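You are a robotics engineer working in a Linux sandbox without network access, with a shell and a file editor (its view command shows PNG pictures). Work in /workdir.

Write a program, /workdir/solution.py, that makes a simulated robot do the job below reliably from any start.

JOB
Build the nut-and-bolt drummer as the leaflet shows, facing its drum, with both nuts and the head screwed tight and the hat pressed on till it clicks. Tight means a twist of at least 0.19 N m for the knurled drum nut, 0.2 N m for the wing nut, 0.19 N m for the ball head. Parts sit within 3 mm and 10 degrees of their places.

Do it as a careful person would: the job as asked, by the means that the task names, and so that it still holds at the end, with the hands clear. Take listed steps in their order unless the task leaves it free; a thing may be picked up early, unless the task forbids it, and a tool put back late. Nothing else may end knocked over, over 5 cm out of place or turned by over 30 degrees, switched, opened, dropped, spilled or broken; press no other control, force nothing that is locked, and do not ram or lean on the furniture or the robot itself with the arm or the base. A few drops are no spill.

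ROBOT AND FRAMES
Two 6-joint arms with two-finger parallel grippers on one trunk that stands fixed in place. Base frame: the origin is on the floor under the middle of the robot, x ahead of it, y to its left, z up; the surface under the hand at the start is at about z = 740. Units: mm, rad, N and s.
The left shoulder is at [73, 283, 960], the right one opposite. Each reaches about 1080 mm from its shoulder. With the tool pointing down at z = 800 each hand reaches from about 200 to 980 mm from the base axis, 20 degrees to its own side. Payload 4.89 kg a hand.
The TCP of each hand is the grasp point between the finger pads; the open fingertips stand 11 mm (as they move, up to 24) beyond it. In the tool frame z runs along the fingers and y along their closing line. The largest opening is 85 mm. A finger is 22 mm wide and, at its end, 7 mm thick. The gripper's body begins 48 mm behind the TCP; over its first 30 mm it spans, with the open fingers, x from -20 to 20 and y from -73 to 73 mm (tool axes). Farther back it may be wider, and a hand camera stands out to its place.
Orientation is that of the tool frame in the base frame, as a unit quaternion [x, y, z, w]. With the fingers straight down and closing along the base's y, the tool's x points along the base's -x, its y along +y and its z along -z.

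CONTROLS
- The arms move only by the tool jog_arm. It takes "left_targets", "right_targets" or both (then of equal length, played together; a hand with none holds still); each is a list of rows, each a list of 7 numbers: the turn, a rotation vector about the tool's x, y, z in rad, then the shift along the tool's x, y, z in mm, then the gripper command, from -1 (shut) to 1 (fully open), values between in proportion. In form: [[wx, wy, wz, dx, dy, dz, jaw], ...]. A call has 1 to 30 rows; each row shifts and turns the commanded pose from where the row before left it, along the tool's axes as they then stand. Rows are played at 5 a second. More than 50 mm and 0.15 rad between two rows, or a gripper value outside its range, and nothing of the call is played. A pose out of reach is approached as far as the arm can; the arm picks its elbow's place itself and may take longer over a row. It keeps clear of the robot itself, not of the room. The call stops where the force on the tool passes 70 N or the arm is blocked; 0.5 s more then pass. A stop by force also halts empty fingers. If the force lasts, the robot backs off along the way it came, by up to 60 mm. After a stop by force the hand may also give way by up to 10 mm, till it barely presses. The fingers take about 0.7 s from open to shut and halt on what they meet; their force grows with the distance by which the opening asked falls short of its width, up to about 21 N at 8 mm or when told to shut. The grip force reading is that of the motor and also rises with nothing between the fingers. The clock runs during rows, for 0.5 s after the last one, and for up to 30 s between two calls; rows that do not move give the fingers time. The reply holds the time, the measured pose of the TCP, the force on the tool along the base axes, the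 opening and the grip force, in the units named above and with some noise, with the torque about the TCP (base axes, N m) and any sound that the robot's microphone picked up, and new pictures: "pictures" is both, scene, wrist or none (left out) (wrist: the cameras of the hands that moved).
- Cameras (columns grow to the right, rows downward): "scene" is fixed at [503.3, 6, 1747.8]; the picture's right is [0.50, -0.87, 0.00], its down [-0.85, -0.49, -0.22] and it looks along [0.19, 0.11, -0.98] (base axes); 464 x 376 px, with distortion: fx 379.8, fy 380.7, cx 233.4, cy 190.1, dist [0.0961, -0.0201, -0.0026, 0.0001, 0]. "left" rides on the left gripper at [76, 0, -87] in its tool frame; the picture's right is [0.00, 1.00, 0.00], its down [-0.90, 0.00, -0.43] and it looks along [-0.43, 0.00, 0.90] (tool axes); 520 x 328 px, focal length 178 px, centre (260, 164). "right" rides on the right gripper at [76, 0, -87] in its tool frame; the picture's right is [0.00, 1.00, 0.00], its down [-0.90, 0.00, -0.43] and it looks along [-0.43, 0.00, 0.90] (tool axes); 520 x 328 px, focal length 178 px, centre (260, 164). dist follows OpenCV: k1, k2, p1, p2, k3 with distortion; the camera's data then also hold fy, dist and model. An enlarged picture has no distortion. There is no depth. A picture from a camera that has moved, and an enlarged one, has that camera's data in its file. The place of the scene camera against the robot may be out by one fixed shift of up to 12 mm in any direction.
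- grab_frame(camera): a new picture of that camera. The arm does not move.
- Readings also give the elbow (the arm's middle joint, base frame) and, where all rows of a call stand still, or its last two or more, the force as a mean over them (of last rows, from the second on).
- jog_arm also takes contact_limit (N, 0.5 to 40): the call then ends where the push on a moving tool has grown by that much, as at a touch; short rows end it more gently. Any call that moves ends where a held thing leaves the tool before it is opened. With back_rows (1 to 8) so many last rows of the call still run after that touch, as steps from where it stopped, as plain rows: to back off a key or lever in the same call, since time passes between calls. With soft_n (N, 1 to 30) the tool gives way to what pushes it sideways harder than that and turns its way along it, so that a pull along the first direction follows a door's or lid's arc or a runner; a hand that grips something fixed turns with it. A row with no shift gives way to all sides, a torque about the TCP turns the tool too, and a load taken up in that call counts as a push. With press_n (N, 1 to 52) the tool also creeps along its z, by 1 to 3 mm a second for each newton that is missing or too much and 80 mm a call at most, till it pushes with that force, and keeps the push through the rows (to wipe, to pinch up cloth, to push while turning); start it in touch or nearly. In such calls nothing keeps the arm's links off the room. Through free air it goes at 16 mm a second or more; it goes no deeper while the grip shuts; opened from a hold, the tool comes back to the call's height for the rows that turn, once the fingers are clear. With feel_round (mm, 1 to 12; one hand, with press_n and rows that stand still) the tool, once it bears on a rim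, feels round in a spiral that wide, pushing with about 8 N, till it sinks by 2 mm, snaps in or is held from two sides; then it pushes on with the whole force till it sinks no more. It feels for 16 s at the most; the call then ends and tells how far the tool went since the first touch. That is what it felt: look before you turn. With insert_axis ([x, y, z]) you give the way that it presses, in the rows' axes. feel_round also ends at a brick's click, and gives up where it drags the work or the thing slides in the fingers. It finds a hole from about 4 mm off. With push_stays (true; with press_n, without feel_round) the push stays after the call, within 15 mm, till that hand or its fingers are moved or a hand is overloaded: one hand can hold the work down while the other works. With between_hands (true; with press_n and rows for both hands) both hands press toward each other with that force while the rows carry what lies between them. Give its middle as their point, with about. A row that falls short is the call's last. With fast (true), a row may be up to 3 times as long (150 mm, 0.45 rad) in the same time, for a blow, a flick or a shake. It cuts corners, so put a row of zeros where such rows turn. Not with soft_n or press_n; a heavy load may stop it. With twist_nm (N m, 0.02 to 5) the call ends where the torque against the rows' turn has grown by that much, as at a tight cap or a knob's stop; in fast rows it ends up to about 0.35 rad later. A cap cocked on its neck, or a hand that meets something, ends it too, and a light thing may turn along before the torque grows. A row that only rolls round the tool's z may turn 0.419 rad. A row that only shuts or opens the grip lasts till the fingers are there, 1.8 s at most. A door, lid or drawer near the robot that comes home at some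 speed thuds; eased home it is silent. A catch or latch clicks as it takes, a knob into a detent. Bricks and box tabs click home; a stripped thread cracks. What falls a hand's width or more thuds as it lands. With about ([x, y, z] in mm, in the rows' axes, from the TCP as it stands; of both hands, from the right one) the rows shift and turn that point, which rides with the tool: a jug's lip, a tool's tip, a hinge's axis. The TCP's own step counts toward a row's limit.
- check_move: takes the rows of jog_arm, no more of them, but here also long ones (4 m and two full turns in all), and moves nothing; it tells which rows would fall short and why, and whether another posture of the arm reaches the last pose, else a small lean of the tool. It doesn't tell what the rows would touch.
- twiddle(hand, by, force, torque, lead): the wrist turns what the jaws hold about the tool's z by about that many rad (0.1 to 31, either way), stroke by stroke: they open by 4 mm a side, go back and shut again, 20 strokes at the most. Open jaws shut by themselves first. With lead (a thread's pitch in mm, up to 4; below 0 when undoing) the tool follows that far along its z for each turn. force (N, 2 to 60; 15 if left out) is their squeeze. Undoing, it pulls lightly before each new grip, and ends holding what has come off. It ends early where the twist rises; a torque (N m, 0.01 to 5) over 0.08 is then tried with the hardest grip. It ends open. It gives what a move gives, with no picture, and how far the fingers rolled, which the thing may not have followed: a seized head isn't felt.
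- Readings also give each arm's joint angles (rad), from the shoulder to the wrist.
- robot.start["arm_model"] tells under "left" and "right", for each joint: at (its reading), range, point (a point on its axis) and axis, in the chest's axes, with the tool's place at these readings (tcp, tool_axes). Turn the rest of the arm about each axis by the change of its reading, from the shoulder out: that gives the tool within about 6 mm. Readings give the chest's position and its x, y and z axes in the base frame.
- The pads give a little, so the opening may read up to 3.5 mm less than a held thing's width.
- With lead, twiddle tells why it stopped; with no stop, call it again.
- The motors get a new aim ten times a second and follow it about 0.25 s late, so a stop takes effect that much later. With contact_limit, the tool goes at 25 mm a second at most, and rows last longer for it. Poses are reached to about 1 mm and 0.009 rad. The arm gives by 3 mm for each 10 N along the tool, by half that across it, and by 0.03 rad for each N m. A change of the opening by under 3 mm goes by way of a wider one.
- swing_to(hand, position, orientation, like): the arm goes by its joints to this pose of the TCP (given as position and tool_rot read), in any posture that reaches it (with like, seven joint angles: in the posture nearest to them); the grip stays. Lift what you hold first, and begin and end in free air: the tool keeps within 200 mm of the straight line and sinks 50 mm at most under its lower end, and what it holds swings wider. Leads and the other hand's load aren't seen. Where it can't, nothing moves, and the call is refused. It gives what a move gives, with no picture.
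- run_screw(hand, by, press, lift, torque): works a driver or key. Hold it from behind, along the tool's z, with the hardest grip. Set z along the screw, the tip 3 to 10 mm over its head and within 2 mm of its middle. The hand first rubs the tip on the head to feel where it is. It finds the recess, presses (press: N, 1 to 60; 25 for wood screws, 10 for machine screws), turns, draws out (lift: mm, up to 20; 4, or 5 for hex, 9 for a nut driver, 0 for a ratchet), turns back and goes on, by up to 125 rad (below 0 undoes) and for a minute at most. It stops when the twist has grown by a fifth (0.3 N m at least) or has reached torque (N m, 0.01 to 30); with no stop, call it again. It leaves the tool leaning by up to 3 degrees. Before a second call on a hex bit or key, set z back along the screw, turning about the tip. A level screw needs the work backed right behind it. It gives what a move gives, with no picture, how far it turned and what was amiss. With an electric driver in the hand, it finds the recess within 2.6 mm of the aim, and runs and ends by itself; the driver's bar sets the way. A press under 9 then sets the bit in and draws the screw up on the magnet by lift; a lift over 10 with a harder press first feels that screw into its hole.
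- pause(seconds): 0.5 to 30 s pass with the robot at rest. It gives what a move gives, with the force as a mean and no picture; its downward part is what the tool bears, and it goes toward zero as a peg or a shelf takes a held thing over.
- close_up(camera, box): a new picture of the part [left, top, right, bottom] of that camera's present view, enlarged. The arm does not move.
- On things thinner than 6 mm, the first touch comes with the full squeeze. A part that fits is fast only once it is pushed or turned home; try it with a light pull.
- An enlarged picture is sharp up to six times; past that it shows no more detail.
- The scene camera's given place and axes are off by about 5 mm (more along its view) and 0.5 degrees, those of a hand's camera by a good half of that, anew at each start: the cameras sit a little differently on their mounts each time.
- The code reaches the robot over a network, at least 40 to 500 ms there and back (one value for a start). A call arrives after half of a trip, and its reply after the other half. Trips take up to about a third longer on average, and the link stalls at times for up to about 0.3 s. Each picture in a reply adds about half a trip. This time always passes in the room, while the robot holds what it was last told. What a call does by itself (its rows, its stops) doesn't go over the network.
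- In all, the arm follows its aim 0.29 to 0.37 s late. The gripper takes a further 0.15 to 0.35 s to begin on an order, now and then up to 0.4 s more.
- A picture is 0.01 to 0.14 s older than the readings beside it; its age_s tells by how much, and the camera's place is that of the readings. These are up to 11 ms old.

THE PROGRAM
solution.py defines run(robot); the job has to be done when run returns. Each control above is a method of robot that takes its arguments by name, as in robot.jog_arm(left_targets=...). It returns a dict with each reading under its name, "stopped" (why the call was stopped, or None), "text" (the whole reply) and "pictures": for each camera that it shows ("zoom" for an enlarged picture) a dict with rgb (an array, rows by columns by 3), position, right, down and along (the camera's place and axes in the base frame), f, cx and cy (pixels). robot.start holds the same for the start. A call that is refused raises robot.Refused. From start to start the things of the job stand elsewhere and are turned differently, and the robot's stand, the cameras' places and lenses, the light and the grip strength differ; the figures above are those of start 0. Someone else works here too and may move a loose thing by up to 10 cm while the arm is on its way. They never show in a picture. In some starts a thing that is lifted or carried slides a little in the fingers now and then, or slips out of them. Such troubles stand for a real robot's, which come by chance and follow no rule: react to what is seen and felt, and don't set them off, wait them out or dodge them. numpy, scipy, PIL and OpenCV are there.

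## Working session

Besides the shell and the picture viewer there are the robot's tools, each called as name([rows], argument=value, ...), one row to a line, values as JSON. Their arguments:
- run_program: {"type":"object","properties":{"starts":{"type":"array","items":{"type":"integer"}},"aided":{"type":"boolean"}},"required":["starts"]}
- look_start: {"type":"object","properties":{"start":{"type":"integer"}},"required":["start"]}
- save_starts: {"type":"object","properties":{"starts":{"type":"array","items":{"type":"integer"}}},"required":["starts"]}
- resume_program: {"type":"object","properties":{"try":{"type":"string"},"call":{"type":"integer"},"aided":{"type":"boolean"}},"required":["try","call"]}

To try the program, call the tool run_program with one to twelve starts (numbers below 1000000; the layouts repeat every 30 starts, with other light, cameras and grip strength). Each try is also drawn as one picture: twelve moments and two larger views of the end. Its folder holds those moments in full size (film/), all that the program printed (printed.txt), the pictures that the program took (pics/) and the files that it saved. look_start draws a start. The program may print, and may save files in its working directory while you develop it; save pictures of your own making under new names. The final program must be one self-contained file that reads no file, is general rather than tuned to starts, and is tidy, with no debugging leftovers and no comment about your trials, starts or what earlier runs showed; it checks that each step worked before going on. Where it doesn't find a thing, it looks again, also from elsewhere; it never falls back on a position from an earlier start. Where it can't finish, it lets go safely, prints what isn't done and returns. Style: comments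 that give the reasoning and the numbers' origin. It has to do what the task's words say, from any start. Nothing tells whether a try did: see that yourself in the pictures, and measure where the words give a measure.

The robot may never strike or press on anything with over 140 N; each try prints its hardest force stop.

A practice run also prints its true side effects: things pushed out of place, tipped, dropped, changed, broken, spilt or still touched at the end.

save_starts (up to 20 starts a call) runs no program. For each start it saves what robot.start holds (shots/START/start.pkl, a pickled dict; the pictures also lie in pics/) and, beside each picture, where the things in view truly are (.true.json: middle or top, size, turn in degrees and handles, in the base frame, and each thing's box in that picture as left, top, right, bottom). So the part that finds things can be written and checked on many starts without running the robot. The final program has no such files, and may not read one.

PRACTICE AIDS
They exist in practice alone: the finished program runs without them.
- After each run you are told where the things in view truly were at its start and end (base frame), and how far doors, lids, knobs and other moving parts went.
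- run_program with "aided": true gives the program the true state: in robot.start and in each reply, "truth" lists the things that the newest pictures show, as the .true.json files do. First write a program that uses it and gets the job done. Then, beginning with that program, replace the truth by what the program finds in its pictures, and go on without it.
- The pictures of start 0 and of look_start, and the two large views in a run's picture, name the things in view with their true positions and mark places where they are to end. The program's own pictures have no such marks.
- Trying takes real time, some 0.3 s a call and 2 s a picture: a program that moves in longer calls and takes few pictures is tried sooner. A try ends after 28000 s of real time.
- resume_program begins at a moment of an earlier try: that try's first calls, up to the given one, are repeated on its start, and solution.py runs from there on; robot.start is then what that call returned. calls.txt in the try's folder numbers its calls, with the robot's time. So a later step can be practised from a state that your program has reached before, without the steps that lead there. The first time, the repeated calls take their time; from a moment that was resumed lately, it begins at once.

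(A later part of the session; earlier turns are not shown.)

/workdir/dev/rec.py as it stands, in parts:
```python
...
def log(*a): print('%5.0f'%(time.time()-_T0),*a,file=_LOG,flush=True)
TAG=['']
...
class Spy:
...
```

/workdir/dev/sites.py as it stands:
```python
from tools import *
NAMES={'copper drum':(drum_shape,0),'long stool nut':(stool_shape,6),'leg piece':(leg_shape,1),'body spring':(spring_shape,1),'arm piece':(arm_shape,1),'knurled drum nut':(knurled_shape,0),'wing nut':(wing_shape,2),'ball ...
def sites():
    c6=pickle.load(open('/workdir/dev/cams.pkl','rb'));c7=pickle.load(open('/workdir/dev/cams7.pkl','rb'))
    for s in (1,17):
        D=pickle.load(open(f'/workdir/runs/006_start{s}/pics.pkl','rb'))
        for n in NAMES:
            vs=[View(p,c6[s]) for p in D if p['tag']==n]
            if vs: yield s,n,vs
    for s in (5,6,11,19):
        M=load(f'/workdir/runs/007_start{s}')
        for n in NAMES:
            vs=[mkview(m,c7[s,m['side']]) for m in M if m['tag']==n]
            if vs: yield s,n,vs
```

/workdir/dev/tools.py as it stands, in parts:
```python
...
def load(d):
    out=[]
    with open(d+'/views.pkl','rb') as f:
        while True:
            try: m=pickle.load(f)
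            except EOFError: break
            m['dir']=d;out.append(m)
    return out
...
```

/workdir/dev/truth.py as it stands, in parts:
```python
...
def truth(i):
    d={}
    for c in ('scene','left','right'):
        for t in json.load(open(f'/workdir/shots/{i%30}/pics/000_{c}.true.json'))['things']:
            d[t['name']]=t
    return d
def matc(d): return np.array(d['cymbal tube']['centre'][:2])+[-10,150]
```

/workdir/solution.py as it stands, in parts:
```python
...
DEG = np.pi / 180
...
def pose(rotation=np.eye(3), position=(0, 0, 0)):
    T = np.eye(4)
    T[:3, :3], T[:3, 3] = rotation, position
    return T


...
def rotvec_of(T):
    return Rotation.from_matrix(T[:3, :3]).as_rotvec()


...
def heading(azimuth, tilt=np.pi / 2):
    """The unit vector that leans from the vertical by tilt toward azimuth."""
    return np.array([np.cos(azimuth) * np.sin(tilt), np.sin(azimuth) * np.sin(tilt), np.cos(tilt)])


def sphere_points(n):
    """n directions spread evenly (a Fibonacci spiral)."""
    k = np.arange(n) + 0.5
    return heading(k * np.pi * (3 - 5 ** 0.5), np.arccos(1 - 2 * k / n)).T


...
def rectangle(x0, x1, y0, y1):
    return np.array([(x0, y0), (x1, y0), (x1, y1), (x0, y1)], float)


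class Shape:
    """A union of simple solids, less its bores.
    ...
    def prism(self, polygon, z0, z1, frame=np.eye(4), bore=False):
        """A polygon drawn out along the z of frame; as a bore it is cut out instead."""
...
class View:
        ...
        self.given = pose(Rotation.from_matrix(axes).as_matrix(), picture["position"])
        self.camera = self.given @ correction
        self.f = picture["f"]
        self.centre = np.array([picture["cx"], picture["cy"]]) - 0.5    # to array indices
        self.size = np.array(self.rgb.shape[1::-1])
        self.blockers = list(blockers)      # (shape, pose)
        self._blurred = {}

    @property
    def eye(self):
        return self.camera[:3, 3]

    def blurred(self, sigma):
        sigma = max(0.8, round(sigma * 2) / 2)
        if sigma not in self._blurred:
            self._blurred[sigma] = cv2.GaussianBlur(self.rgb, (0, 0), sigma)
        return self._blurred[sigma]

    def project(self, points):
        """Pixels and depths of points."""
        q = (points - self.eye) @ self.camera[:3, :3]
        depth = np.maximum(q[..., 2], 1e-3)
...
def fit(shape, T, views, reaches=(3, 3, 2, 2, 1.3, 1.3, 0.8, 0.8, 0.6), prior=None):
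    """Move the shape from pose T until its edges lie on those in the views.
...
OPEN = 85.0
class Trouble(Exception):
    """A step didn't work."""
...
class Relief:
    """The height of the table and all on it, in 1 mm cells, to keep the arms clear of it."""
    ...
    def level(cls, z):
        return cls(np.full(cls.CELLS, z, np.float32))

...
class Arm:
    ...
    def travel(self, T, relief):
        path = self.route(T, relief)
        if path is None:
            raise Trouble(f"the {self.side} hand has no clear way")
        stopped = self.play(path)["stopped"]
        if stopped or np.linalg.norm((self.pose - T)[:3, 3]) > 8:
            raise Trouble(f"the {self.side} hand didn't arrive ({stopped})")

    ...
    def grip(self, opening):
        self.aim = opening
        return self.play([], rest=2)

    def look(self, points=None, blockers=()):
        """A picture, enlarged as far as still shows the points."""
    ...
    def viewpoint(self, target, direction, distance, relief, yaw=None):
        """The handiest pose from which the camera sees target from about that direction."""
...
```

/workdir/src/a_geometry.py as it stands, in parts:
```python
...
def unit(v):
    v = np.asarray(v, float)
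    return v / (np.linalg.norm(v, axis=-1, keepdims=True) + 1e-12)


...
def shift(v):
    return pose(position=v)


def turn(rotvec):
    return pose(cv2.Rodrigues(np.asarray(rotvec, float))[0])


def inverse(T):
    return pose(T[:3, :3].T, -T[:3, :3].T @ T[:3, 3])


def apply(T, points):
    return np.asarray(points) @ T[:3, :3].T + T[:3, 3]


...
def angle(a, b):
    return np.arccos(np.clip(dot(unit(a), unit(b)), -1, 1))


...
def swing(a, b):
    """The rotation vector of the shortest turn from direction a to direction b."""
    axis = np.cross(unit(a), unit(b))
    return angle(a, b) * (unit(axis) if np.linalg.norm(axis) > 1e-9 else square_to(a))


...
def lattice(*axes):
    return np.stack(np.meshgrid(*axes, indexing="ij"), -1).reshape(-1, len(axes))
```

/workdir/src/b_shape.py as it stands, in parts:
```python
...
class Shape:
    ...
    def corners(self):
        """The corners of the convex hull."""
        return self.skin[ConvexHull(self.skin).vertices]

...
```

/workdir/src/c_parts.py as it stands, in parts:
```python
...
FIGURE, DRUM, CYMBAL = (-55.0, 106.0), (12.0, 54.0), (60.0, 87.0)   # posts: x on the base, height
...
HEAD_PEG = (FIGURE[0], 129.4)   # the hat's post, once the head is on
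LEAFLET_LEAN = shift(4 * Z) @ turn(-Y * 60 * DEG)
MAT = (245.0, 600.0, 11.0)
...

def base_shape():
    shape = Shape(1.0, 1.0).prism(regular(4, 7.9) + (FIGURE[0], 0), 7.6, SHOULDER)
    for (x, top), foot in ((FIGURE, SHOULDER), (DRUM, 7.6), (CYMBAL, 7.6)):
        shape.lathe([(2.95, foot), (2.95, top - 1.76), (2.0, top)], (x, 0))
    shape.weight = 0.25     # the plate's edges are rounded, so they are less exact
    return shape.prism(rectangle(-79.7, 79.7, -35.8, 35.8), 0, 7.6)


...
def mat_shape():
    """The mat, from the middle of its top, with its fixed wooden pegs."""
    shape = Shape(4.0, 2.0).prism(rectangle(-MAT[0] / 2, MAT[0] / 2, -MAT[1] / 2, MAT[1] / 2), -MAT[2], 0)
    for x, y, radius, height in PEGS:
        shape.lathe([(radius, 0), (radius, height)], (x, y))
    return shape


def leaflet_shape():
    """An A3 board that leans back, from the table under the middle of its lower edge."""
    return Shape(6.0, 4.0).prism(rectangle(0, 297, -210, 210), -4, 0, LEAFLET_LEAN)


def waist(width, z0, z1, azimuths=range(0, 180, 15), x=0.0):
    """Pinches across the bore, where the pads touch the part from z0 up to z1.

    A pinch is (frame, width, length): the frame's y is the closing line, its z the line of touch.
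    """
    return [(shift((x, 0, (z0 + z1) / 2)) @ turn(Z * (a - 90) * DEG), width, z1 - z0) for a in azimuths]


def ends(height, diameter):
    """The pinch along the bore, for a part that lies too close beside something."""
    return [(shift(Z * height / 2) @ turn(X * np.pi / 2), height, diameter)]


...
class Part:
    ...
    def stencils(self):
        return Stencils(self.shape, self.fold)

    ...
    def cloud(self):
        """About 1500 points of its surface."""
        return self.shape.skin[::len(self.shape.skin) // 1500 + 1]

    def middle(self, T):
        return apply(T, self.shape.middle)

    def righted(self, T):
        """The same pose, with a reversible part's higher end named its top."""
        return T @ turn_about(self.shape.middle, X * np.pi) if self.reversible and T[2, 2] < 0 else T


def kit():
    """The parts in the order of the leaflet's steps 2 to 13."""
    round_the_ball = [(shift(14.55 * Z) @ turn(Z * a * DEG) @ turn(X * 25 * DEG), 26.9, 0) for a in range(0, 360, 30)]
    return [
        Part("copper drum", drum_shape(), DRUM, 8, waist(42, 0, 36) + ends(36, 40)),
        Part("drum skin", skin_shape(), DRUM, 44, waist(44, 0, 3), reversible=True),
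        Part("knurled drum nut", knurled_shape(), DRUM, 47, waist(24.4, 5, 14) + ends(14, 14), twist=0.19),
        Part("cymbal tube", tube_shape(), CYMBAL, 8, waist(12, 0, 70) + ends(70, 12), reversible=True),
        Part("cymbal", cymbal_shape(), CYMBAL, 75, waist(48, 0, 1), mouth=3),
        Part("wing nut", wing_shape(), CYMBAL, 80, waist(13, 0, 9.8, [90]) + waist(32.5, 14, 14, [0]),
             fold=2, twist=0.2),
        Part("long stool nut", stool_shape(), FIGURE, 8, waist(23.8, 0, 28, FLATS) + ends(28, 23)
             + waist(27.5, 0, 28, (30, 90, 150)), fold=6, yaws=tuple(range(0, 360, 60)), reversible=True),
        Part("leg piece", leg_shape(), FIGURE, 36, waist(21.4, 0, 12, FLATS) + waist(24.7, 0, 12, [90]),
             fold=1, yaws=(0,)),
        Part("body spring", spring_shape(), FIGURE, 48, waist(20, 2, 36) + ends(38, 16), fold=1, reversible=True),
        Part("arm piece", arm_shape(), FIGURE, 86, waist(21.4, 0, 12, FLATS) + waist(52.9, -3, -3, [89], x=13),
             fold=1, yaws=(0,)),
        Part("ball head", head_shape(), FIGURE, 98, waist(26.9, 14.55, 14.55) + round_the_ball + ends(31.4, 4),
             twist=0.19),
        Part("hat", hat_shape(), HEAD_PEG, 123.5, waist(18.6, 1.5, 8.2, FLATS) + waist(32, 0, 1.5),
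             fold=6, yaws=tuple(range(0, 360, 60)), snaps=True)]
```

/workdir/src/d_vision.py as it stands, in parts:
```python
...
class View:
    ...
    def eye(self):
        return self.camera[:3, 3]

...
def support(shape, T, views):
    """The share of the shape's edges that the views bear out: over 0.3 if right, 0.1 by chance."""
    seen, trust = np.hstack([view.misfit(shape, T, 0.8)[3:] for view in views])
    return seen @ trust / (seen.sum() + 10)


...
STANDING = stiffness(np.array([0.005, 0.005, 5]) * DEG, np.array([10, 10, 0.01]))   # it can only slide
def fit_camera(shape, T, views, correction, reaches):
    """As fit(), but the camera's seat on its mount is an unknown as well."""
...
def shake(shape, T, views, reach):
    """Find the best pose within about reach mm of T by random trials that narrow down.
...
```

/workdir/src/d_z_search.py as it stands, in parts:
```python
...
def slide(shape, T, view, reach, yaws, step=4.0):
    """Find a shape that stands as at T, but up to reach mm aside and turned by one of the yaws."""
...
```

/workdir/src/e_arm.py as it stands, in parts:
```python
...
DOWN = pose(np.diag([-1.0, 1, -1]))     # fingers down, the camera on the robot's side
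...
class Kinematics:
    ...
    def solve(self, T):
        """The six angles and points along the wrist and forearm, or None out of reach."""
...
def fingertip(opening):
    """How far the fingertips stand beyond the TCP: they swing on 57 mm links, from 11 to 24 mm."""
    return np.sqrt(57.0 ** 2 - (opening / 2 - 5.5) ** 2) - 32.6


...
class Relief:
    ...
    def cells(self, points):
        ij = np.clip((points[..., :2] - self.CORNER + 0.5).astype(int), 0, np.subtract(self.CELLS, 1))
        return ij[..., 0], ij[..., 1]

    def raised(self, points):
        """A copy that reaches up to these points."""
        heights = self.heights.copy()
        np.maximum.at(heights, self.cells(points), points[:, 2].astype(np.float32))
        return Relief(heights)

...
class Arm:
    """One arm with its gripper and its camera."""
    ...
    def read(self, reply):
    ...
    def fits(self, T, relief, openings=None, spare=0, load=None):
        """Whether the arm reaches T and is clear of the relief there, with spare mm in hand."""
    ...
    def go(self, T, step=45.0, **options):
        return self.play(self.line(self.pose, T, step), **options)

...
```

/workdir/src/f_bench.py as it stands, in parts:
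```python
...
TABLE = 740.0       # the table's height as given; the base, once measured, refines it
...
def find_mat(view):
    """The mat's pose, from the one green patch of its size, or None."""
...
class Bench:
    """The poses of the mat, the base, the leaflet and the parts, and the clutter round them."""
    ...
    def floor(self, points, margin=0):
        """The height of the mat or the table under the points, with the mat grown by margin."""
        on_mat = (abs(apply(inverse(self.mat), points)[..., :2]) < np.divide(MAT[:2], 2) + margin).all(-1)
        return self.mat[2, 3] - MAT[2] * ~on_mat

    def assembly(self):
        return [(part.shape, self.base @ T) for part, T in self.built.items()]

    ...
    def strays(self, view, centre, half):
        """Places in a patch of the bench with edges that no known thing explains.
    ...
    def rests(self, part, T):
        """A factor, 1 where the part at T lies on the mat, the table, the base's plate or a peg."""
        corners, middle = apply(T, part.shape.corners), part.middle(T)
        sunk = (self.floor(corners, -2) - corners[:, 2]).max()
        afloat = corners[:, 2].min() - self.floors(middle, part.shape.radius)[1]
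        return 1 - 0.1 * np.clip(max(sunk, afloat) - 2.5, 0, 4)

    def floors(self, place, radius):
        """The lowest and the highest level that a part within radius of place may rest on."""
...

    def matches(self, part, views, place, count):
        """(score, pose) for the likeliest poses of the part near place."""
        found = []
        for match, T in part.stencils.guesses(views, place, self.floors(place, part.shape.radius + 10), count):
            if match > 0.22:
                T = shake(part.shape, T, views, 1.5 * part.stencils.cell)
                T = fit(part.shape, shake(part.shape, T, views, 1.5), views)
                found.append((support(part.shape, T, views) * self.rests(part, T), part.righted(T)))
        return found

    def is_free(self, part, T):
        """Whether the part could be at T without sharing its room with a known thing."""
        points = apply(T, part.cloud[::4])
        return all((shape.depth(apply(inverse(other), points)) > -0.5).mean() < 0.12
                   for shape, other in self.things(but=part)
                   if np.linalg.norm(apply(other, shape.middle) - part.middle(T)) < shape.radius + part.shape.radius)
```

View /tmp/a.png

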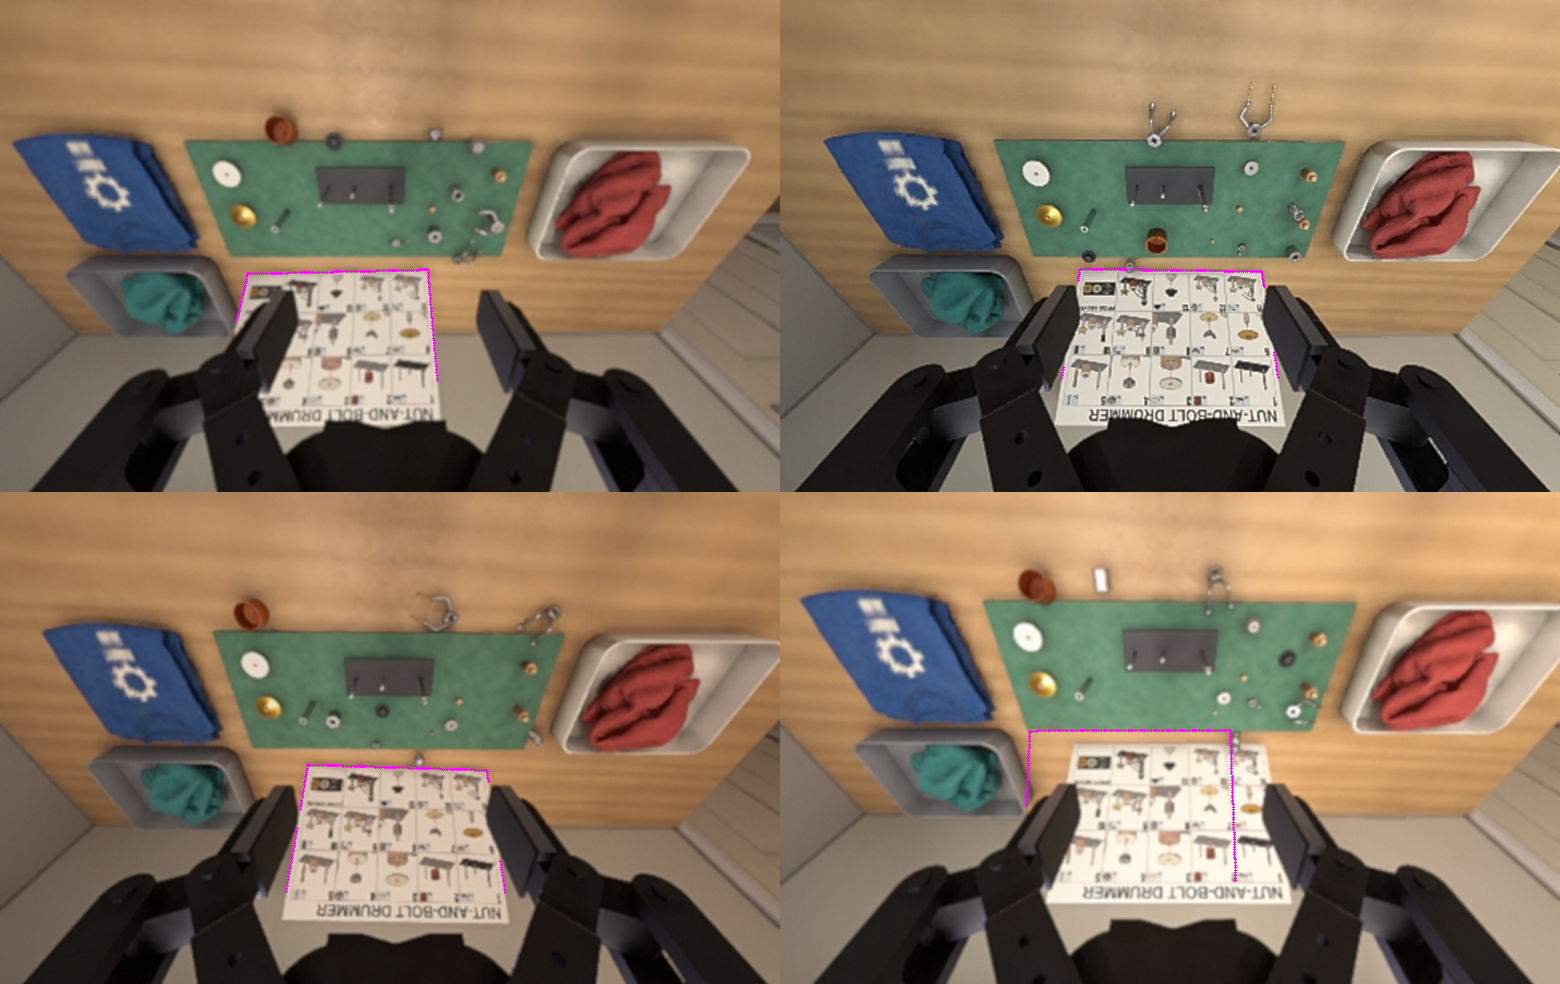

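```bash
cd /workdir && cat > src/g_grasp.py <<'EOF'


# ----------------------------------------------------------------------------
# Choosing a grasp that works both where the part lies and where it has to go.
# ----------------------------------------------------------------------------

BACK_OFF = 24.0     # mm from which the fingers come in along their own axis


@dataclass
class Plan:
    cost: float
    hold: np.ndarray    # the tool's pose in the part's frame
    width: float
    opening: float
    goal: np.ndarray    # the part's pose when it is let go
    final: bool         # the goal is its place in the drummer, not a spot to take it anew from


@lru_cache(maxsize=None)
def grasps(part):
    """All ways to hold the part, as arrays of (tool pose in the part's frame, width, weakness)."""
    found = []
    mass = part.cloud.mean(0)
    for frame, width, length in part.pinches:
        touch = np.linspace(-length / 2, length / 2, 25)
        heights = np.unique([0, *np.array([-0.4, 0.4]) * length * (length > 6)])
        for pitch, flip in itertools.product(np.arange(0, 360, 15) * DEG, (0, np.pi)):
            axes = turn(Y * pitch) @ DOWN @ turn(Z * flip)
            # The point at this height of the line of touch lies at (aside, deep) on the pad.
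            height, aside, deep = lattice(heights, (0, -6, 6), (1.5, 3, 4.5, 6.5, 9, 13)).T[..., None]
            on_pad = np.minimum(11 - abs(aside + (touch - height) * axes[2, 0]),
                                deep - (touch - height) * axes[2, 2])
            span = length * (on_pad > 0.5).mean(1)
            lever = np.linalg.norm(apply(frame, height * Z) - mass, axis=1)
            weakness = 2.5 / on_pad.max(1).clip(None, 8) + (3 + 0.1 * lever) / (span + 3) + 0.02 * abs(aside[:, 0])
            holds = np.tile(axes, (len(height), 1, 1))
            holds[:, :3, 3] = height * Z - aside * axes[:3, 0] - (fingertip(width) - deep) * axes[:3, 2]
            found.append((frame @ holds, np.full(len(holds), width), weakness))
    return [np.concatenate(column) for column in zip(*found)]


def fingers_pass(part, hold, width):
    """Whether only the pads meet the part as the fingers come in and shut."""
    x, y, z = apply(inverse(hold), part.cloud).T
    x, y, tip = abs(x), abs(y) - width / 2, fingertip(width)
    return not (((x < 12) & (z < tip + 0.5) & (y > 0.7)) | ((x < 22) & (z < tip - 37) & (y > 0.7))
                | (z < -44)).any()


def off_axis(hold):
    """How far (rad, mm) the tool's axis is from the part's."""
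    return angle(hold[:3, 2], -Z), np.hypot(*inverse(hold)[:2, 3])


def seat_pose(part, yaw=0.0):
    """The part's place, in the base's frame."""
    return shift((part.post[0], 0, part.seat)) @ turn(Z * yaw)


def awkwardness(arm, T):
    """A cost for leaning the tool and for turning the wrist far from its middle."""
    return 0.8 * angle(T[:3, 2], -Z) ** 2 + 0.04 * arm.kinematics.solve(T)[0][5] ** 2


def seat_for(arm, bench, relief, part, hold, openings):
    """The best pose on its post to which the part can be taken in this hold, or None."""
    lean, aside = off_axis(hold)
    # Screwing and pressing need the tool's axis on the post's.
    if lean > 62 * DEG or (part.twist or part.snaps) and (lean > DEG or aside > 1):
        return None
    rise = part.post[1] - part.seat + 8
    seats = [bench.base @ seat_pose(part, yaw * DEG) for yaw in part.yaws]
    for seat in sorted((seat for seat in seats if arm.kinematics.solve(seat @ hold)),
                       key=lambda seat: awkwardness(arm, seat @ hold)):
        if all(arm.fits(T, relief, openings, 1) for T in (
                seat @ hold, seat @ hold @ shift(-BACK_OFF * Z), shift(Z * (rise + 30)) @ seat @ hold)):
            return seat
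    return None


def free_spots(bench, relief, part):
    """Places on the mat with room round them, the roomiest and nearest first."""
    spots = apply(bench.mat, lattice(np.arange(-80, 81, 10), np.arange(-220, 221, 10), [0]))
    room = sum(10.0 * (relief.height(spots, margin) < spots[:, 2] + 2) for margin in (20, 30, 40, 50))
    fresh = np.linalg.norm((spots - part.middle(bench.loose[part]))[:, :2], axis=1) > 30
    merit = room - 0.08 * np.linalg.norm(spots[:, :2], axis=1) - 0.03 * abs(spots[:, 1])
    chosen = []
    for k in np.argsort(-merit):
        if fresh[k] and room[k] + 10 > part.shape.radius - 5 \
                and all(np.linalg.norm(spots[k] - other) > 50 for other in chosen):
            chosen.append(spots[k])
    return chosen[:3]


def spot_for(arm, relief, spots, part, attitude, hold, openings):
    """A pose on a free spot where the part can be set down in this attitude and hold, or None."""
    if angle((attitude @ hold)[:3, 2], -Z) > 68 * DEG:
        return None
    options = []
    for (rank, spot), yaw in itertools.product(enumerate(spots), np.arange(0, 360, 30) * DEG):
        T = turn(Z * yaw) @ attitude
        T = shift(spot - (*part.middle(T)[:2], apply(T, part.shape.corners)[:, 2].min())) @ T
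        if arm.kinematics.solve(T @ hold):
            # With its top toward the robot, a lying part is easy to stand up afterwards.
            options.append((0.3 * rank + awkwardness(arm, T @ hold) + T[0, 2], T))
    for _, T in sorted(options, key=lambda option: option[0])[:12]:
        if all(arm.fits(T @ hold @ shift(-back * Z), relief, openings) for back in (0, BACK_OFF)):
            return T
    return None


def plan_grasp(arm, bench, part):
    """The best way for this arm to take the part toward its place, or None.

    If no hold serves for both ends, the part is stood upright on the mat, or
    failing that just laid where there is room, to be taken anew from there.
    """
    relief = bench.relief(but=part)
    lying = bench.loose[part]
    # The part's height is off by up to 2 mm against the relief's, but it is known to rest on it.
    lying = shift(-Z * np.clip((apply(lying, part.shape.corners) @ Z
                                - bench.floor(apply(lying, part.shape.corners), -2)).min(), -2, 2)) @ lying
    holds, widths, weakness = grasps(part)
    lean = angle((lying @ holds)[:, :3, 2], -Z)
    spots = free_spots(bench, relief, part)
    tilt = angle(lying[:3, 2], Z)
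    on_its_side = turn(swing(lying[:3, 2], Z) * max(0, 1 - np.pi / 2 / (tilt + 1e-6))) @ lying
    stands = len(part.yaws) > 1     # the legs and the arms can't stand upright
    for extra, attitude in [(0, None), *[(3, np.eye(4))] * stands, (6, on_its_side), (9, lying)]:
        then = angle((np.eye(4) if attitude is None else attitude)[:3, :3] @ holds[:, :3, :3] @ Z, -Z)
        costs = extra + weakness + 0.8 * (lean ** 2 + then ** 2)
        best = None
        for k in np.argsort(costs):
            if best is not None and costs[k] > best.cost - 0.05:
                break
            pick = lying @ holds[k]
            if max(lean[k], then[k]) > 68 * DEG or not arm.fits(pick, relief, [widths[k]]) \
                    or not fingers_pass(part, holds[k], widths[k]):
                continue
            for penalty, gap, spare in ((0, 5, 1), (0.3, 3, 1), (0.8, 2.5, 0)):
                openings = widths[k], widths[k] + 2 * gap
                cost = costs[k] + penalty + awkwardness(arm, pick) - 0.8 * lean[k] ** 2
                if (best is None or cost < best.cost) and all(
                        arm.fits(T, relief, openings, spare)
                        for T in (pick, *(pick @ shift(-BACK_OFF * Z * t) for t in (0.33, 0.67, 1)),
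                                  shift(40 * Z) @ pick)):
                    goal = seat_for(arm, bench, relief, part, holds[k], openings) if attitude is None \
                        else spot_for(arm, relief, spots, part, attitude, holds[k], openings)
                    if goal is not None:
                        best = Plan(cost, holds[k], *openings, goal, attitude is None)
        if best is not None:
            return best
    return None
EOF
cat > dev/t_plan.py <<'EOF'
from sites import *
P=pickle.load(open('poses.pkl','rb'));K=kit()
for s in (5,6,11,17,19):
    class R: start=pickle.load(open(f'/workdir/shots/{s}/start.pkl','rb'))
    arms=[Arm(R,x) for x in('left','right')];m=matc(truth(s));b=Bench();b.mat=shift([*m,752]);b.base=b.mat@shift(-45*X)@turn(-Z*np.pi/2)
    b.leaflet=shift([*(m+{5:(168,-68),6:(164,4),11:(179,20),17:(165,0),19:(158,0)}[s]),741])
    b.loose={p:p.righted(P[s,p.name]) for p in K if (s,p.name) in P}
    for p in K:
        if p in b.loose:
            o='%d %-10s tilt %3.0f'%(s,p.name[:10],angle(b.loose[p][:3,2],Z)/DEG)
            for a in arms:
                t=time.time();pl=plan_grasp(a,b,p)
                o+=' | %.1fs '%(time.time()-t)+('none' if pl is None else 'c %.1f w %.0f/%.0f lean %2.0f %2.0f tip %s'%(pl.cost,pl.width,pl.opening,angle((b.loose[p]@pl.hold)[:3,2],-Z)/DEG,angle((pl.goal@pl.hold)[:3,2],-Z)/DEG,apply(pl.hold,Z*fingertip(pl.width)).round(0)))
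            if s==5 or angle(b.loose[p][:3,2],Z)>.2: print(o)
            del b.loose[p]
        b.built[p]=seat_pose(p)
EOF
cd dev; python3 t_plan.py
```

```text
Still running in the background as job /tmp/bash_jobs.1000/adfb2adc5152 (pid 2086).
```

```bash
kill -- -$(cat /tmp/bash_jobs.1000/adfb2adc5152/pid); cd /workdir/dev; timeout -s INT 60 python3 -u t_plan.py 2>&1 | tail -22
```

```text
            arm.fits(T, relief, openings, spare)
            ^^^^^^^^^^^^^^^^^^^^^^^^^^^^^^^^^^^^
            for T in (pick, *(pick @ shift(-BACK_OFF * Z * t) for t in (0.33, 0.67, 1)),
            ^^^^^^^^^^^^^^^^^^^^^^^^^^^^^^^^^^^^^^^^^^^^^^^^^^^^^^^^^^^^^^^^^^^^^^^^^^^^
                      shift(40 * Z) @ pick)):
                      ^^^^^^^^^^^^^^^^^^^^^^
  File "/workdir/src/g_grasp.py", line 145, in <genexpr>
    arm.fits(T, relief, openings, spare)
    ~~~~~~~~^^^^^^^^^^^^^^^^^^^^^^^^^^^^
  File "/workdir/src/e_arm.py", line 176, in fits
    if relief.gap(apply(T, tips), 1 + spare) < 0.5 + spare \
       ~~~~~~~~~~^^^^^^^^^^^^^^^^^^^^^^^^^^^
  File "/workdir/src/e_arm.py", line 141, in gap
    return (points[:, 2] - self.height(points, margin)).min()
                           ~~~~~~~~~~~^^^^^^^^^^^^^^^^
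  File "/workdir/src/e_arm.py", line 138, in height
    return self._widened[margin][self.cells(points)]
                                 ~~~~~~~~~~^^^^^^^^
  File "/workdir/src/e_arm.py", line 123, in cells
    ij = np.clip((points[..., :2] - self.CORNER + 0.5).astype(int), 0, np.subtract(self.CELLS, 1))
                 ~~~~~~~~~~~~~~~~~~~~~~~~~~~~~~~~~~~~~~~~~~~~^^^^^
KeyboardInterrupt
```

```bash
cd /workdir && python3 - <<'EOF'
s=open('src/g_grasp.py').read()
a=s.index("    lying = shift(-Z * np.clip")
s=s[:a]+'''    corners = apply(lying, part.shape.corners)
    lying = shift(-Z * np.clip((corners[:, 2] - bench.floor(corners, -2)).min(), -2, 2)) @ lying
    holds, widths, weakness = grasps(part)
    picks = lying @ holds
    leans, asides = off_axis(holds)
    # Each hold comes with three choices of the gap a side and of the spare room, at a cost.
    gaps, spares, penalties = np.array([(5, 1, 0), (3, 1, 0.3), (2.5, 0, 0.8)]).T
    costs = (weakness + awkwardness(picks))[:, None] + penalties
    for x, side in itertools.product((-11, 11), (-1, 1)):       # a quick test of the fingertips' corners
        corner = np.stack(np.broadcast_arrays(x, side * (widths[:, None] / 2 + gaps + 7.5),
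                                              fingertip(widths[:, None] + 2 * gaps), 1), -1) @ picks.mT
        costs[corner[..., 2] < relief.height(corner, 1) + 0.5 + spares] = np.inf

    spots = free_spots(bench, relief, part)
    tilt = angle(lying[:3, 2], Z)
    on_its_side = turn(unit(swing(lying[:3, 2], Z)) * (tilt - np.pi / 2)) @ lying
    stands = len(part.yaws) > 1     # the legs and the arms can't stand upright
    for extra, attitude in [(0, np.eye(4)), *[(3, np.eye(4))] * stands,
                            *[(6, on_its_side)] * int(tilt > 100 * DEG), (9, lying)]:
        total = costs + (extra + awkwardness(attitude @ holds, roll=0))[:, None]
        if not extra and (part.twist or part.snaps):    # these need the tool's axis on the post's
            total[(leans > DEG) | (asides > 1)] = np.inf
        failures = 0
        for k, choice in zip(*np.unravel_index(np.argsort(total, None)[:4000], total.shape)):
            if total[k, choice] == np.inf or failures > 250:
                break
            openings = widths[k], widths[k] + 2 * gaps[choice]
            way = [picks[k] @ shift(-BACK_OFF * Z * t) for t in (0, 0.33, 0.67, 1)] + [shift(40 * Z) @ picks[k]]
            if fingers_pass(part, holds[k], widths[k]) \\
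                    and all(arm.fits(T, relief, openings, int(spares[choice])) for T in way):
                goal = spot_for(arm, relief, spots, part, attitude, holds[k], openings) if extra \\
                    else seat_for(arm, bench, relief, part, holds[k], openings)
                if goal is not None:
                    return Plan(total[k, choice], holds[k], *openings, goal, not extra)
                failures += 1
    return None
'''
a=s.index("def off_axis");b=s.index("def seat_pose")
s=s[:a]+'''def off_axis(hold):
    """How far (rad, mm) the tool's axis is from the part's."""
    return angle(hold[..., :3, 2], -Z), np.linalg.norm(np.cross(hold[..., :3, 2], hold[..., :3, 3]), axis=-1)


'''+s[b:]
a=s.index("def awkwardness");b=s.index("    rise =")
s=s[:a]+'''def awkwardness(T, roll=0.06):
    """A cost for leaning the tool and for rolling its camera away from the robot's side."""
    lean = angle(T[..., :3, 2], -Z)
    return np.where(lean < 66 * DEG, 0.8 * lean ** 2, np.inf) + roll * np.arctan2(T[..., 1, 0], -T[..., 0, 0]) ** 2


def seat_for(arm, bench, relief, part, hold, openings):
    """The best pose on its post to which the part can be taken in this hold, or None."""
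'''+s[b:]
s=s.replace('''    for seat in sorted((seat for seat in seats if arm.kinematics.solve(seat @ hold)),
                       key=lambda seat: awkwardness(arm, seat @ hold)):''','''    for seat in sorted(seats, key=lambda seat: awkwardness(seat @ hold)):''')
s=s.replace("awkwardness(arm, T @ hold)","awkwardness(T @ hold)").replace('''    if angle((attitude @ hold)[:3, 2], -Z) > 68 * DEG:
        return None
''','')
open('src/g_grasp.py','w').write(s)
s=open('src/e_arm.py').read()
s=s.replace('''        ij = np.clip((points[..., :2] - self.CORNER + 0.5).astype(int), 0, np.subtract(self.CELLS, 1))
        return ij[..., 0], ij[..., 1]''','''        row, column = ((points[..., k] + (0.5 - self.CORNER[k])).astype(int) for k in (0, 1))
        return row * self.CELLS[1] + column''')
s=s.replace("np.maximum.at(heights, self.cells(points),","np.maximum.at(heights.ravel(), self.cells(points).clip(0, heights.size - 1),")
s=s.replace("self._widened[margin][self.cells(points)]",'self._widened[margin].take(self.cells(points), mode="clip")')
open('src/e_arm.py','w').write(s)
EOF
cd dev; timeout -s INT 300 python3 -u t_plan.py 2>&1 | tail -42
```

```text
5 copper dru tilt  19 | 1.8s c 0.5 w 42/52 lean  4 15 tip [-3. -2.  5.] | 0.1s c 0.5 w 42/52 lean  4 15 tip [-3. -2.  5.]
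5 drum skin  tilt   0 | 3.8s none | 3.8s none
5 knurled dr tilt  91 | 0.4s c 5.3 w 24/34 lean 32 60 tip [-2. -1. 12.] | 0.4s c 5.3 w 24/34 lean 32 60 tip [-2. -1. 12.]
5 cymbal tub tilt   0 | 0.2s c 0.4 w 12/22 lean  0  0 tip [ 0.  0. 22.] | 0.1s c 0.4 w 12/22 lean  0  0 tip [ 0.  0. 22.]
5 cymbal     tilt   0 | 0.2s c 1.4 w 48/58 lean 15 15 tip [-1.  1. -4.] | 0.1s c 1.1 w 48/58 lean  0  0 tip [ 0.  0. -6.]
5 wing nut   tilt   1 | 0.1s c 0.7 w 13/23 lean  1  0 tip [0. 0. 2.] | 0.1s c 0.7 w 13/23 lean  1  0 tip [0. 0. 2.]
5 long stool tilt   1 | 0.6s c 3.4 w 28/38 lean  1  0 tip [0. 0. 5.] | 0.7s c 3.4 w 28/38 lean  1  0 tip [0. 0. 5.]
5 leg piece  tilt  32 | 0.1s c 1.0 w 25/35 lean 17 15 tip [-0.  0.  5.] | 0.8s none
5 body sprin tilt   0 | 0.2s c 0.4 w 20/30 lean  0  0 tip [0. 0. 6.] | 0.1s c 0.4 w 20/30 lean  0  0 tip [0. 0. 6.]
5 arm piece  tilt   5 | 0.2s c 1.1 w 21/31 lean 13 15 tip [-0.  1.  6.] | 0.1s c 1.1 w 21/31 lean 13 15 tip [-0.  1.  6.]
5 ball head  tilt   1 | 0.2s c 1.3 w 27/37 lean  1  0 tip [0. 0. 6.] | 0.1s c 1.3 w 27/37 lean  1  0 tip [0. 0. 6.]
5 hat        tilt   0 | 0.2s c 0.9 w 19/29 lean  0  0 tip [0. 0. 3.] | 0.1s c 0.9 w 19/29 lean  0  0 tip [0. 0. 3.]
6 leg piece  tilt  19 | 0.1s c 0.9 w 25/35 lean  4 15 tip [-0.  0.  5.] | 0.1s c 0.9 w 25/35 lean  4 15 tip [-0.  0.  5.]
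6 arm piece  tilt  25 | 0.1s c 1.9 w 53/63 lean 10 15 tip [18. -0. -9.] | 0.1s c 1.9 w 53/63 lean 10 15 tip [18. -0. -9.]
6 ball head  tilt 130 | 0.5s c 9.6 w 27/37 lean 21 61 tip [-3. -2. 20.] | 0.2s c 8.1 w 27/37 lean  6 45 tip [ 2.  2. 18.]
11 leg piece  tilt  42 | 0.1s c 1.3 w 25/35 lean 20 30 tip [-6.  0.  8.] | 0.1s c 1.3 w 25/35 lean 20 30 tip [-6.  0.  8.]
11 arm piece  tilt  23 | 0.1s c 1.1 w 21/31 lean 23  0 tip [0. 0. 6.] | 0.1s c 1.1 w 21/31 lean 23  0 tip [0. 0. 6.]
11 ball head  tilt  82 | 0.2s c 10.4 w 27/37 lean 11 11 tip [ 0.  9. 15.] | 0.2s c 10.7 w 27/37 lean 25 25 tip [-1.  6. 16.]
17 long stool tilt  90 | 0.3s c 9.5 w 28/38 lean  2  2 tip [-4. -8. 14.] | 0.2s c 9.5 w 28/38 lean  2  2 tip [-4. -8. 14.]
17 leg piece  tilt  32 | 0.1s c 1.0 w 25/35 lean 17 15 tip [-0.  0.  5.] | 0.1s c 1.0 w 25/35 lean 17 15 tip [-0.  0.  5.]
17 body sprin tilt  89 | 0.1s c 2.1 w 20/30 lean 30 60 tip [-0. -0. 12.] | 0.1s c 1.8 w 20/30 lean 30 60 tip [ 1.  1. 18.]
17 arm piece  tilt  24 | 0.1s c 1.4 w 21/31 lean 24  0 tip [-0.  6.  6.] | 0.1s c 1.4 w 21/31 lean 24  0 tip [-0.  6.  6.]
19 copper dru tilt  19 | 1.2s c 0.5 w 42/52 lean  4 15 tip [ 1. -3.  5.] | 0.1s c 0.5 w 42/52 lean  4 15 tip [ 1. -3.  5.]
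19 long stool tilt  89 | 0.3s c 9.5 w 28/38 lean  1  1 tip [-9.  0. 14.] | 0.3s c 9.5 w 28/38 lean  1  1 tip [-9.  0. 14.]
19 leg piece  tilt  46 | 0.1s c 1.1 w 25/35 lean 31 15 tip [-0.  0.  5.] | 0.1s c 1.1 w 25/35 lean 31 15 tip [-0.  0.  5.]
19 body sprin tilt  55 | 0.2s c 1.3 w 20/30 lean  5 60 tip [ 6. 10. 12.] | 0.3s c 1.9 w 20/30 lean 26 60 tip [ 0.  1. 12.]
19 arm piece  tilt  24 | 0.1s c 1.3 w 21/31 lean 24  0 tip [ 0. -6.  6.] | 0.1s c 1.3 w 21/31 lean 24  0 tip [ 0. -6.  6.]
```

```bash
cd /workdir && python3 - <<'EOF'
s=open('src/g_grasp.py').read()
s=s.replace("for frame, width, length in part.pinches:","for frame, width, length, shaky in part.pinches:")
s=s.replace("weakness = 2.5 / on_pad.max(1).clip(None, 8) + (3 + 0.1 * lever) / (span + 3) + 0.02 * abs(aside[:, 0])","weakness = shaky + 2.5 / on_pad.max(1).clip(None, 8) + (3 + 0.1 * lever) / (span + 3) \\\n                + 0.02 * abs(aside[:, 0])")
a=s.index("    rise =");b=s.index("def free_spots")
s=s[:a]+'''    seats = sorted((bench.base @ seat_pose(part, yaw * DEG) for yaw in part.yaws),
                   key=lambda seat: awkwardness(seat @ hold))
    # Where the fingers can't follow, a part that is well on its post may slide the last bit.
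    for slide_down, seat in itertools.product((0, 5, LONGEST_SLIDE), seats[:12]):
        goal = shift(slide_down * Z) @ seat
        if slide_down <= max(0, part.reach - 5) and all(arm.fits(T, relief, openings, 1) for T in (
                goal @ hold, goal @ hold @ shift(-BACK_OFF * Z), shift(Z * (part.reach + 30)) @ seat @ hold)):
            return goal
    return None


'''+s[b:]
s=s.replace("own axis\n","own axis\nLONGEST_SLIDE = 12.0\n",1)
s=s.replace('''        failures = 0
''','''        if not extra:                                   # the post's tip must stay out of the palm
            x, _, z = ((Z * (part.reach - LONGEST_SLIDE) - holds[:, None, :3, 3]) @ holds[:, :3, :3])[:, 0].T
            total[(abs(x) < 30) & (z < -45)] = np.inf
        failures = 0
''')
open('src/g_grasp.py','w').write(s)
s=open('src/c_parts.py').read()
s=s.replace("15), x=0.0):","15), x=0.0, shaky=0.0):").replace("""A pinch is (frame, width, length): the frame's y is the closing line, its z the line of touch.""","""A pinch is (frame, width, length, cost of being shaky); the frame's y is the
    closing line and its z the line of touch.""").replace("width, z1 - z0) for a","width, z1 - z0, shaky) for a").replace("height, diameter)]","height, diameter, 0.5)]")
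s=s.replace("(30, 90, 150))","(30, 90, 150), shaky=0.5)").replace("26.9, 0) for","26.9, 0, 0.3) for").replace("[89], x=13)","[89], x=13, shaky=1)")
s=s.replace('''    def middle(self, T):''','''    @property
    def reach(self):
        """How far it goes down its post."""
        return self.post[1] - self.seat - self.mouth

    def middle(self, T):''')
open('src/c_parts.py','w').write(s)
EOF
cat > build.sh <<'EOF'
#!/bin/bash
# usage: build.sh [extra dev files]; no args = final program (lines ending in #DEV are dropped)
cd /workdir; if [ $# -gt 0 ]; then echo 'import os; os.environ["OPENBLAS_NUM_THREADS"]="1"' > solution.py; cat src/*.py "$@" >> solution.py; else cat src/*.py | grep -v '#DEV$' > solution.py; fi
python3 -m py_compile solution.py; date
EOF
cat > src/h_scout.py <<'EOF'


# ----------------------------------------------------------------------------
# Looking round with the hand cameras.
# ----------------------------------------------------------------------------

SURE = 0.36         # a support that wrong matches hardly ever reach
LIKELY = 0.27       # the least support of a right match, in poor light or half hidden
BALL = sphere_points(30)
THREE_SIDES = [heading(245 * DEG, 36 * DEG), heading(115 * DEG, 36 * DEG), heading(np.pi, 3 * DEG)]


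class Scout:
    """Keeps the bench's picture up to date, and only one arm at a time over it."""

    def __init__(self, robot):
        self.arms = Arm(robot, "left"), Arm(robot, "right")
        self.bench, self.parts = Bench(), kit()
        self.arm = self.arms[1]
        self.base_seen_by = {}      # each arm's readings are off by a millimetre in their own way

    def relief(self, but=None):
        # Until the leaflet is found, the hands stay as high as they start.
        return Relief.level(TABLE + 280) if self.bench.leaflet is None else self.bench.relief(but)

    def park(self):
        self.arm.aim = OPEN
        self.arm.travel(shift(apply(self.arm.kinematics.mirror, (450, 480, TABLE + 325))) @ DOWN, self.relief())

    def use(self, arm):
        if arm is not self.arm:
            self.park()
            self.arm = arm
        if self.bench.leaflet is not None:
            if arm not in self.base_seen_by:
                self.calibrate()
            self.bench.base = self.base_seen_by[arm]

    def face(self, target, direction, distance, yaw=None):
        """Bring the camera to a viewpoint; False if there is none."""
        relief = self.relief()
        T = self.arm.viewpoint(target, direction, distance, relief, yaw)
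        if T is not None:
            self.arm.travel(T, relief)
        return T is not None

    def get_bearings(self):
        """Find the mat, the base on it and the leaflet behind it."""
        bench = self.bench
        self.use(self.arms[0])
        for x, y in ((600, 30), (500, 250), (500, -150), (750, 100)):
            self.arm.travel(shift((x, y, TABLE + 410)) @ turn(-0.15 * Y) @ DOWN, self.relief())
            bench.mat = find_mat(self.arm.look())
            if bench.mat is not None:
                break
        else:
            raise Trouble("the mat with the kit is not to be seen")
        self.find_base()
        self.find_leaflet()
        self.calibrate()
        self.face(bench.mat[:3, 3], Z, 450)
        bench.mat[2, 3] = bench.base[2, 3]
        bench.mat = fit(bench.mat_shape, bench.mat, [self.arm.look(apply(bench.mat, 1.1 * bench.mat_shape.corners))],
                        (10, 6, 4, 4), (bench.mat, STANDING))
        self.find_leaflet()

    def find_base(self):
        bench, shape = self.bench, self.bench.base_shape
        for azimuth in (180, 130, 230):
            self.face(bench.mat[:3, 3], heading(azimuth * DEG, 20 * DEG), 440)
            view = self.arm.look(apply(bench.mat, lattice((-170, 130), (-220, 220), [0])))
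            T = slide(shape, bench.mat, view, 150, np.arange(0, 180, 4) * DEG)
            # The plate looks the same from either end; the posts tell them apart.
            options = [fit(shape, shake(shape, T @ turn(Z * yaw), [view], 6), [view]) for yaw in (0, np.pi)]
            scores = [support(shape, option, [view]) for option in options]
            log('base', T[:3, 3], scores) #DEV
            if max(scores) > LIKELY:
                bench.base = T @ turn(Z * np.pi * np.argmax(scores))
                return
        raise Trouble("the drummer's base is not to be seen")

    def find_leaflet(self):
        shape, behind = self.bench.leaflet_shape, self.bench.mat @ shift((MAT[0] / 2 + 60, 0, -MAT[2]))
        for azimuth in (180, 150, 210):
            self.face(apply(behind, shape.middle), heading(azimuth * DEG, 35 * DEG), 480)
            view = self.arm.look(apply(behind, shape.middle + 1.5 * (shape.corners - shape.middle)))
            T = slide(shape, behind, view, 140, np.arange(-30, 31) * DEG)
            T = fit(shape, T, [view], (10, 6, 4, 4), (T, STANDING))
            log('leaflet', T[:3, 3], rotvec_of(T) / DEG, support(shape, T, [view])) #DEV
            if support(shape, fit(shape, T, [view], (8, 6, 4, 4)), [view]) > LIKELY:
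                self.bench.leaflet = T
                return
        raise Trouble("the leaflet, which the arms must keep clear of, is not to be seen")

    def calibrate(self):
        """Learn how the camera sits on its mount, and the base's exact pose, from seven sides."""
        arm, bench = self.arm, self.bench
        wide, close = [], []
        arm.aim = OPEN
        for azimuth, tilt, distance, yaw in ((180, 15, 260, 0), (0, 0, 190, 100), (90, 38, 200, 40), (0, 0, 170, 0),
                                             (270, 38, 200, -40), (0, 0, 190, -100), (180, 40, 210, 0)):
            if self.face(apply(bench.base, 70 * Z), heading(azimuth * DEG, tilt * DEG), distance, yaw * DEG):
                wide.append(arm.look(apply(bench.base, lattice((-95, 95), (-50, 50), (0, 60))), bench.assembly()))
                close += [arm.look(apply(bench.base, [(x, 0, top - 10)]), bench.assembly()) for x, top in (FIGURE, CYMBAL)]
        # The plate's lone edges can't be mistaken for each other, so it leads the way.
        T, correction = fit_camera(plate(Shape(2.0, 2.0)), bench.base, wide, arm.correction, (12, 12, 8, 8, 5, 3, 2))
        T, correction = fit_camera(bench.base_shape, T, wide + close, correction, (2, 1.5, 1, 1, 0.7, 0.7, 0.5, 0.5, 0.4))
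        log('cal', arm.side, T[:3, 3], rotvec_of(T) / DEG, correction[:3, 3], rotvec_of(correction) / DEG, len(wide), support(bench.base_shape, T, close)) #DEV
        if len(wide) < 4 or support(bench.base_shape, T, close) < LIKELY:
            raise Trouble(f"the {arm.side} camera could not be calibrated")
        arm.correction = correction
        bench.base = self.base_seen_by[arm] = T

    def photograph(self, places, radius, distance, blockers=()):
        """For each of some places that lie close together, views from three sides."""
        views = [[self.arm.look(place + radius * BALL, blockers) for place in places]
                 for direction in THREE_SIDES if self.face(np.mean(places, 0), direction, distance)]
        if not views:
            raise Trouble(f"the {self.arm.side} camera can't get near")
        return list(zip(*views))

    def nearer_arm(self, place):
        """The arm to look at a place with; the one in use is kept while it reaches well."""
        reach = [np.hypot(*(apply(arm.kinematics.mirror, place) - arm.kinematics.pivot)[:2]) for arm in self.arms]
        return self.arm if reach[self.arms.index(self.arm)] < 780 else self.arms[int(np.argmin(reach))]

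    def survey(self, near=None, lean=Z):
        """Go over the bench, or the patches near a place, and name the things not yet known."""
        bench, half = self.bench, np.array([85, 100])
        rows = lattice((300, 100, -100, -300), (-205, -35, 135), [0])[:, [1, 0, 2]].reshape(4, 3, 3)
        rows[1::2] = rows[1::2, ::-1]
        places = []
        for centre in apply(bench.mat, rows.reshape(-1, 3)):
            if near is None or (abs(centre - near)[:2] < half + 115).all():
                self.use(self.nearer_arm(centre))
                self.arm.aim = OPEN
                if self.face(centre, lean, 380, 0):
                    view = self.arm.look(centre + lattice(*zip(-half - 25, half + 50), [0]))
                    places += bench.strays(view, centre, half)
        log('places', *[p[:2].round() for p in places]) #DEV
        candidates = []
        while places:
            places.sort(key=lambda place: np.linalg.norm(place - self.arm.pose[:3, 3]))
            first = places[0]
            group = [place + 12 * Z for place in places if np.linalg.norm(place - first) < 150]
            places = [place for place in places if np.linalg.norm(place - first) >= 150]
            self.use(self.nearer_arm(np.mean(group, 0)))
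            for place, views in zip(group, self.photograph(group, 50, 290)):
                candidates += [(*match, part) for part in self.parts if part not in bench.built
                               for match in bench.matches(part, views, place, 3)]
        # The best matches go first; no part can be in two places, nor two parts in one.
        named = set()
        for score, T, part in sorted(candidates, key=lambda candidate: -candidate[0]):
            if part not in named and score > (SURE if part in bench.loose else LIKELY) and bench.is_free(part, T):
                bench.loose[part] = T
                named.add(part)
                log('  named', part.name, round(score, 2), part.middle(T), round(angle(T[:3, 2], Z) / DEG)) #DEV

    def inspect(self, part):
        """Measure a loose part from close by; forget its pose if it is no longer there."""
        last = self.bench.loose[part]
        self.arm.aim = OPEN
        views, = self.photograph([part.middle(last)], part.shape.radius + 12, 210)
        score, T = max(self.bench.matches(part, views, part.middle(last), 8, [last]), key=lambda match: match[0])
        log('inspect', part.name, round(score, 2), part.middle(T), part.middle(T) - part.middle(last), round(angle(T[:3, 2], Z) / DEG)) #DEV
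        del self.bench.loose[part]
        if score > LIKELY and self.bench.is_free(part, T):
            self.bench.loose[part] = T
        return part in self.bench.loose
EOF
python3 - <<'EOF'
s=open('/workdir/src/f_bench.py').read()
a=s.index("    def matches");b=s.index("    def is_free")
s=s[:a]+'''    def matches(self, part, views, place, count, hints=()):
        """(score, pose) for the likeliest poses of the part near place, and for those hinted at."""
        guesses = part.stencils.guesses(views, place, self.floors(place, part.shape.radius + 10), count)
        found = []
        for T in [*hints, *(shake(part.shape, T, views, 1.5 * part.stencils.cell)
                            for match, T in guesses if match > 0.24)]:
            T = fit(part.shape, shake(part.shape, T, views, 1.5), views)
            found.append((support(part.shape, T, views) * self.rests(part, T), part.righted(T)))
        return found

'''+s[b:]
open('/workdir/src/f_bench.py','w').write(s)
s=open('/workdir/src/c_parts.py').read()
s=s.replace("    return shape.prism(rectangle(-79.7, 79.7, -35.8, 35.8), 0, 7.6)","    return plate(shape)").replace("def base_shape","def plate(shape):\n    return shape.prism(rectangle(-79.7, 79.7, -35.8, 35.8), 0, 7.6)\n\n\ndef base_shape")
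s=s.replace("shift(4 * Z) @ turn(-Y * 60","shift(5 * Z) @ turn(-Y * 60").replace("-210, 210), -4, 0,","-210, 210), -1, 0,").replace("Shape(6.0, 4.0)","Shape(6.0, 4.0)")
open('/workdir/src/c_parts.py','w').write(s)
EOF
cat > dev/x1.py <<'EOF'
def save(s,robot,name):
    b=s.bench
    pickle.dump(dict(n=robot.n,arm=s.arm.side,corr=[a.correction for a in s.arms],seen={a.side:T for a,T in s.base_seen_by.items()},b={k:getattr(b,k) for k in('mat','base','leaflet','clutter')},loose={p.name:T for p,T in b.loose.items()},built={p.name:T for p,T in b.built.items()}),open(name+'.pkl','wb'))
    log('SAVED',name,robot.n)
def run(robot):
    robot=Spy(robot);s=Scout(robot)
    s.get_bearings();TAG[0]='survey';s.survey();save(s,robot,'survey')
    TAG[0]='fingers'
    for a in s.arms[::-1]:
        s.use(a);s.face(s.bench.base[:3,3]+(-200,0,0),Z,200)
        for o in(25,45): a.grip(o);a.look(apply(a.pose,lattice((-12,12),(-25,25),(5,25))))
EOF
./build.sh dev/rec.py dev/x1.py
```

```text
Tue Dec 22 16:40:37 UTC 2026
```

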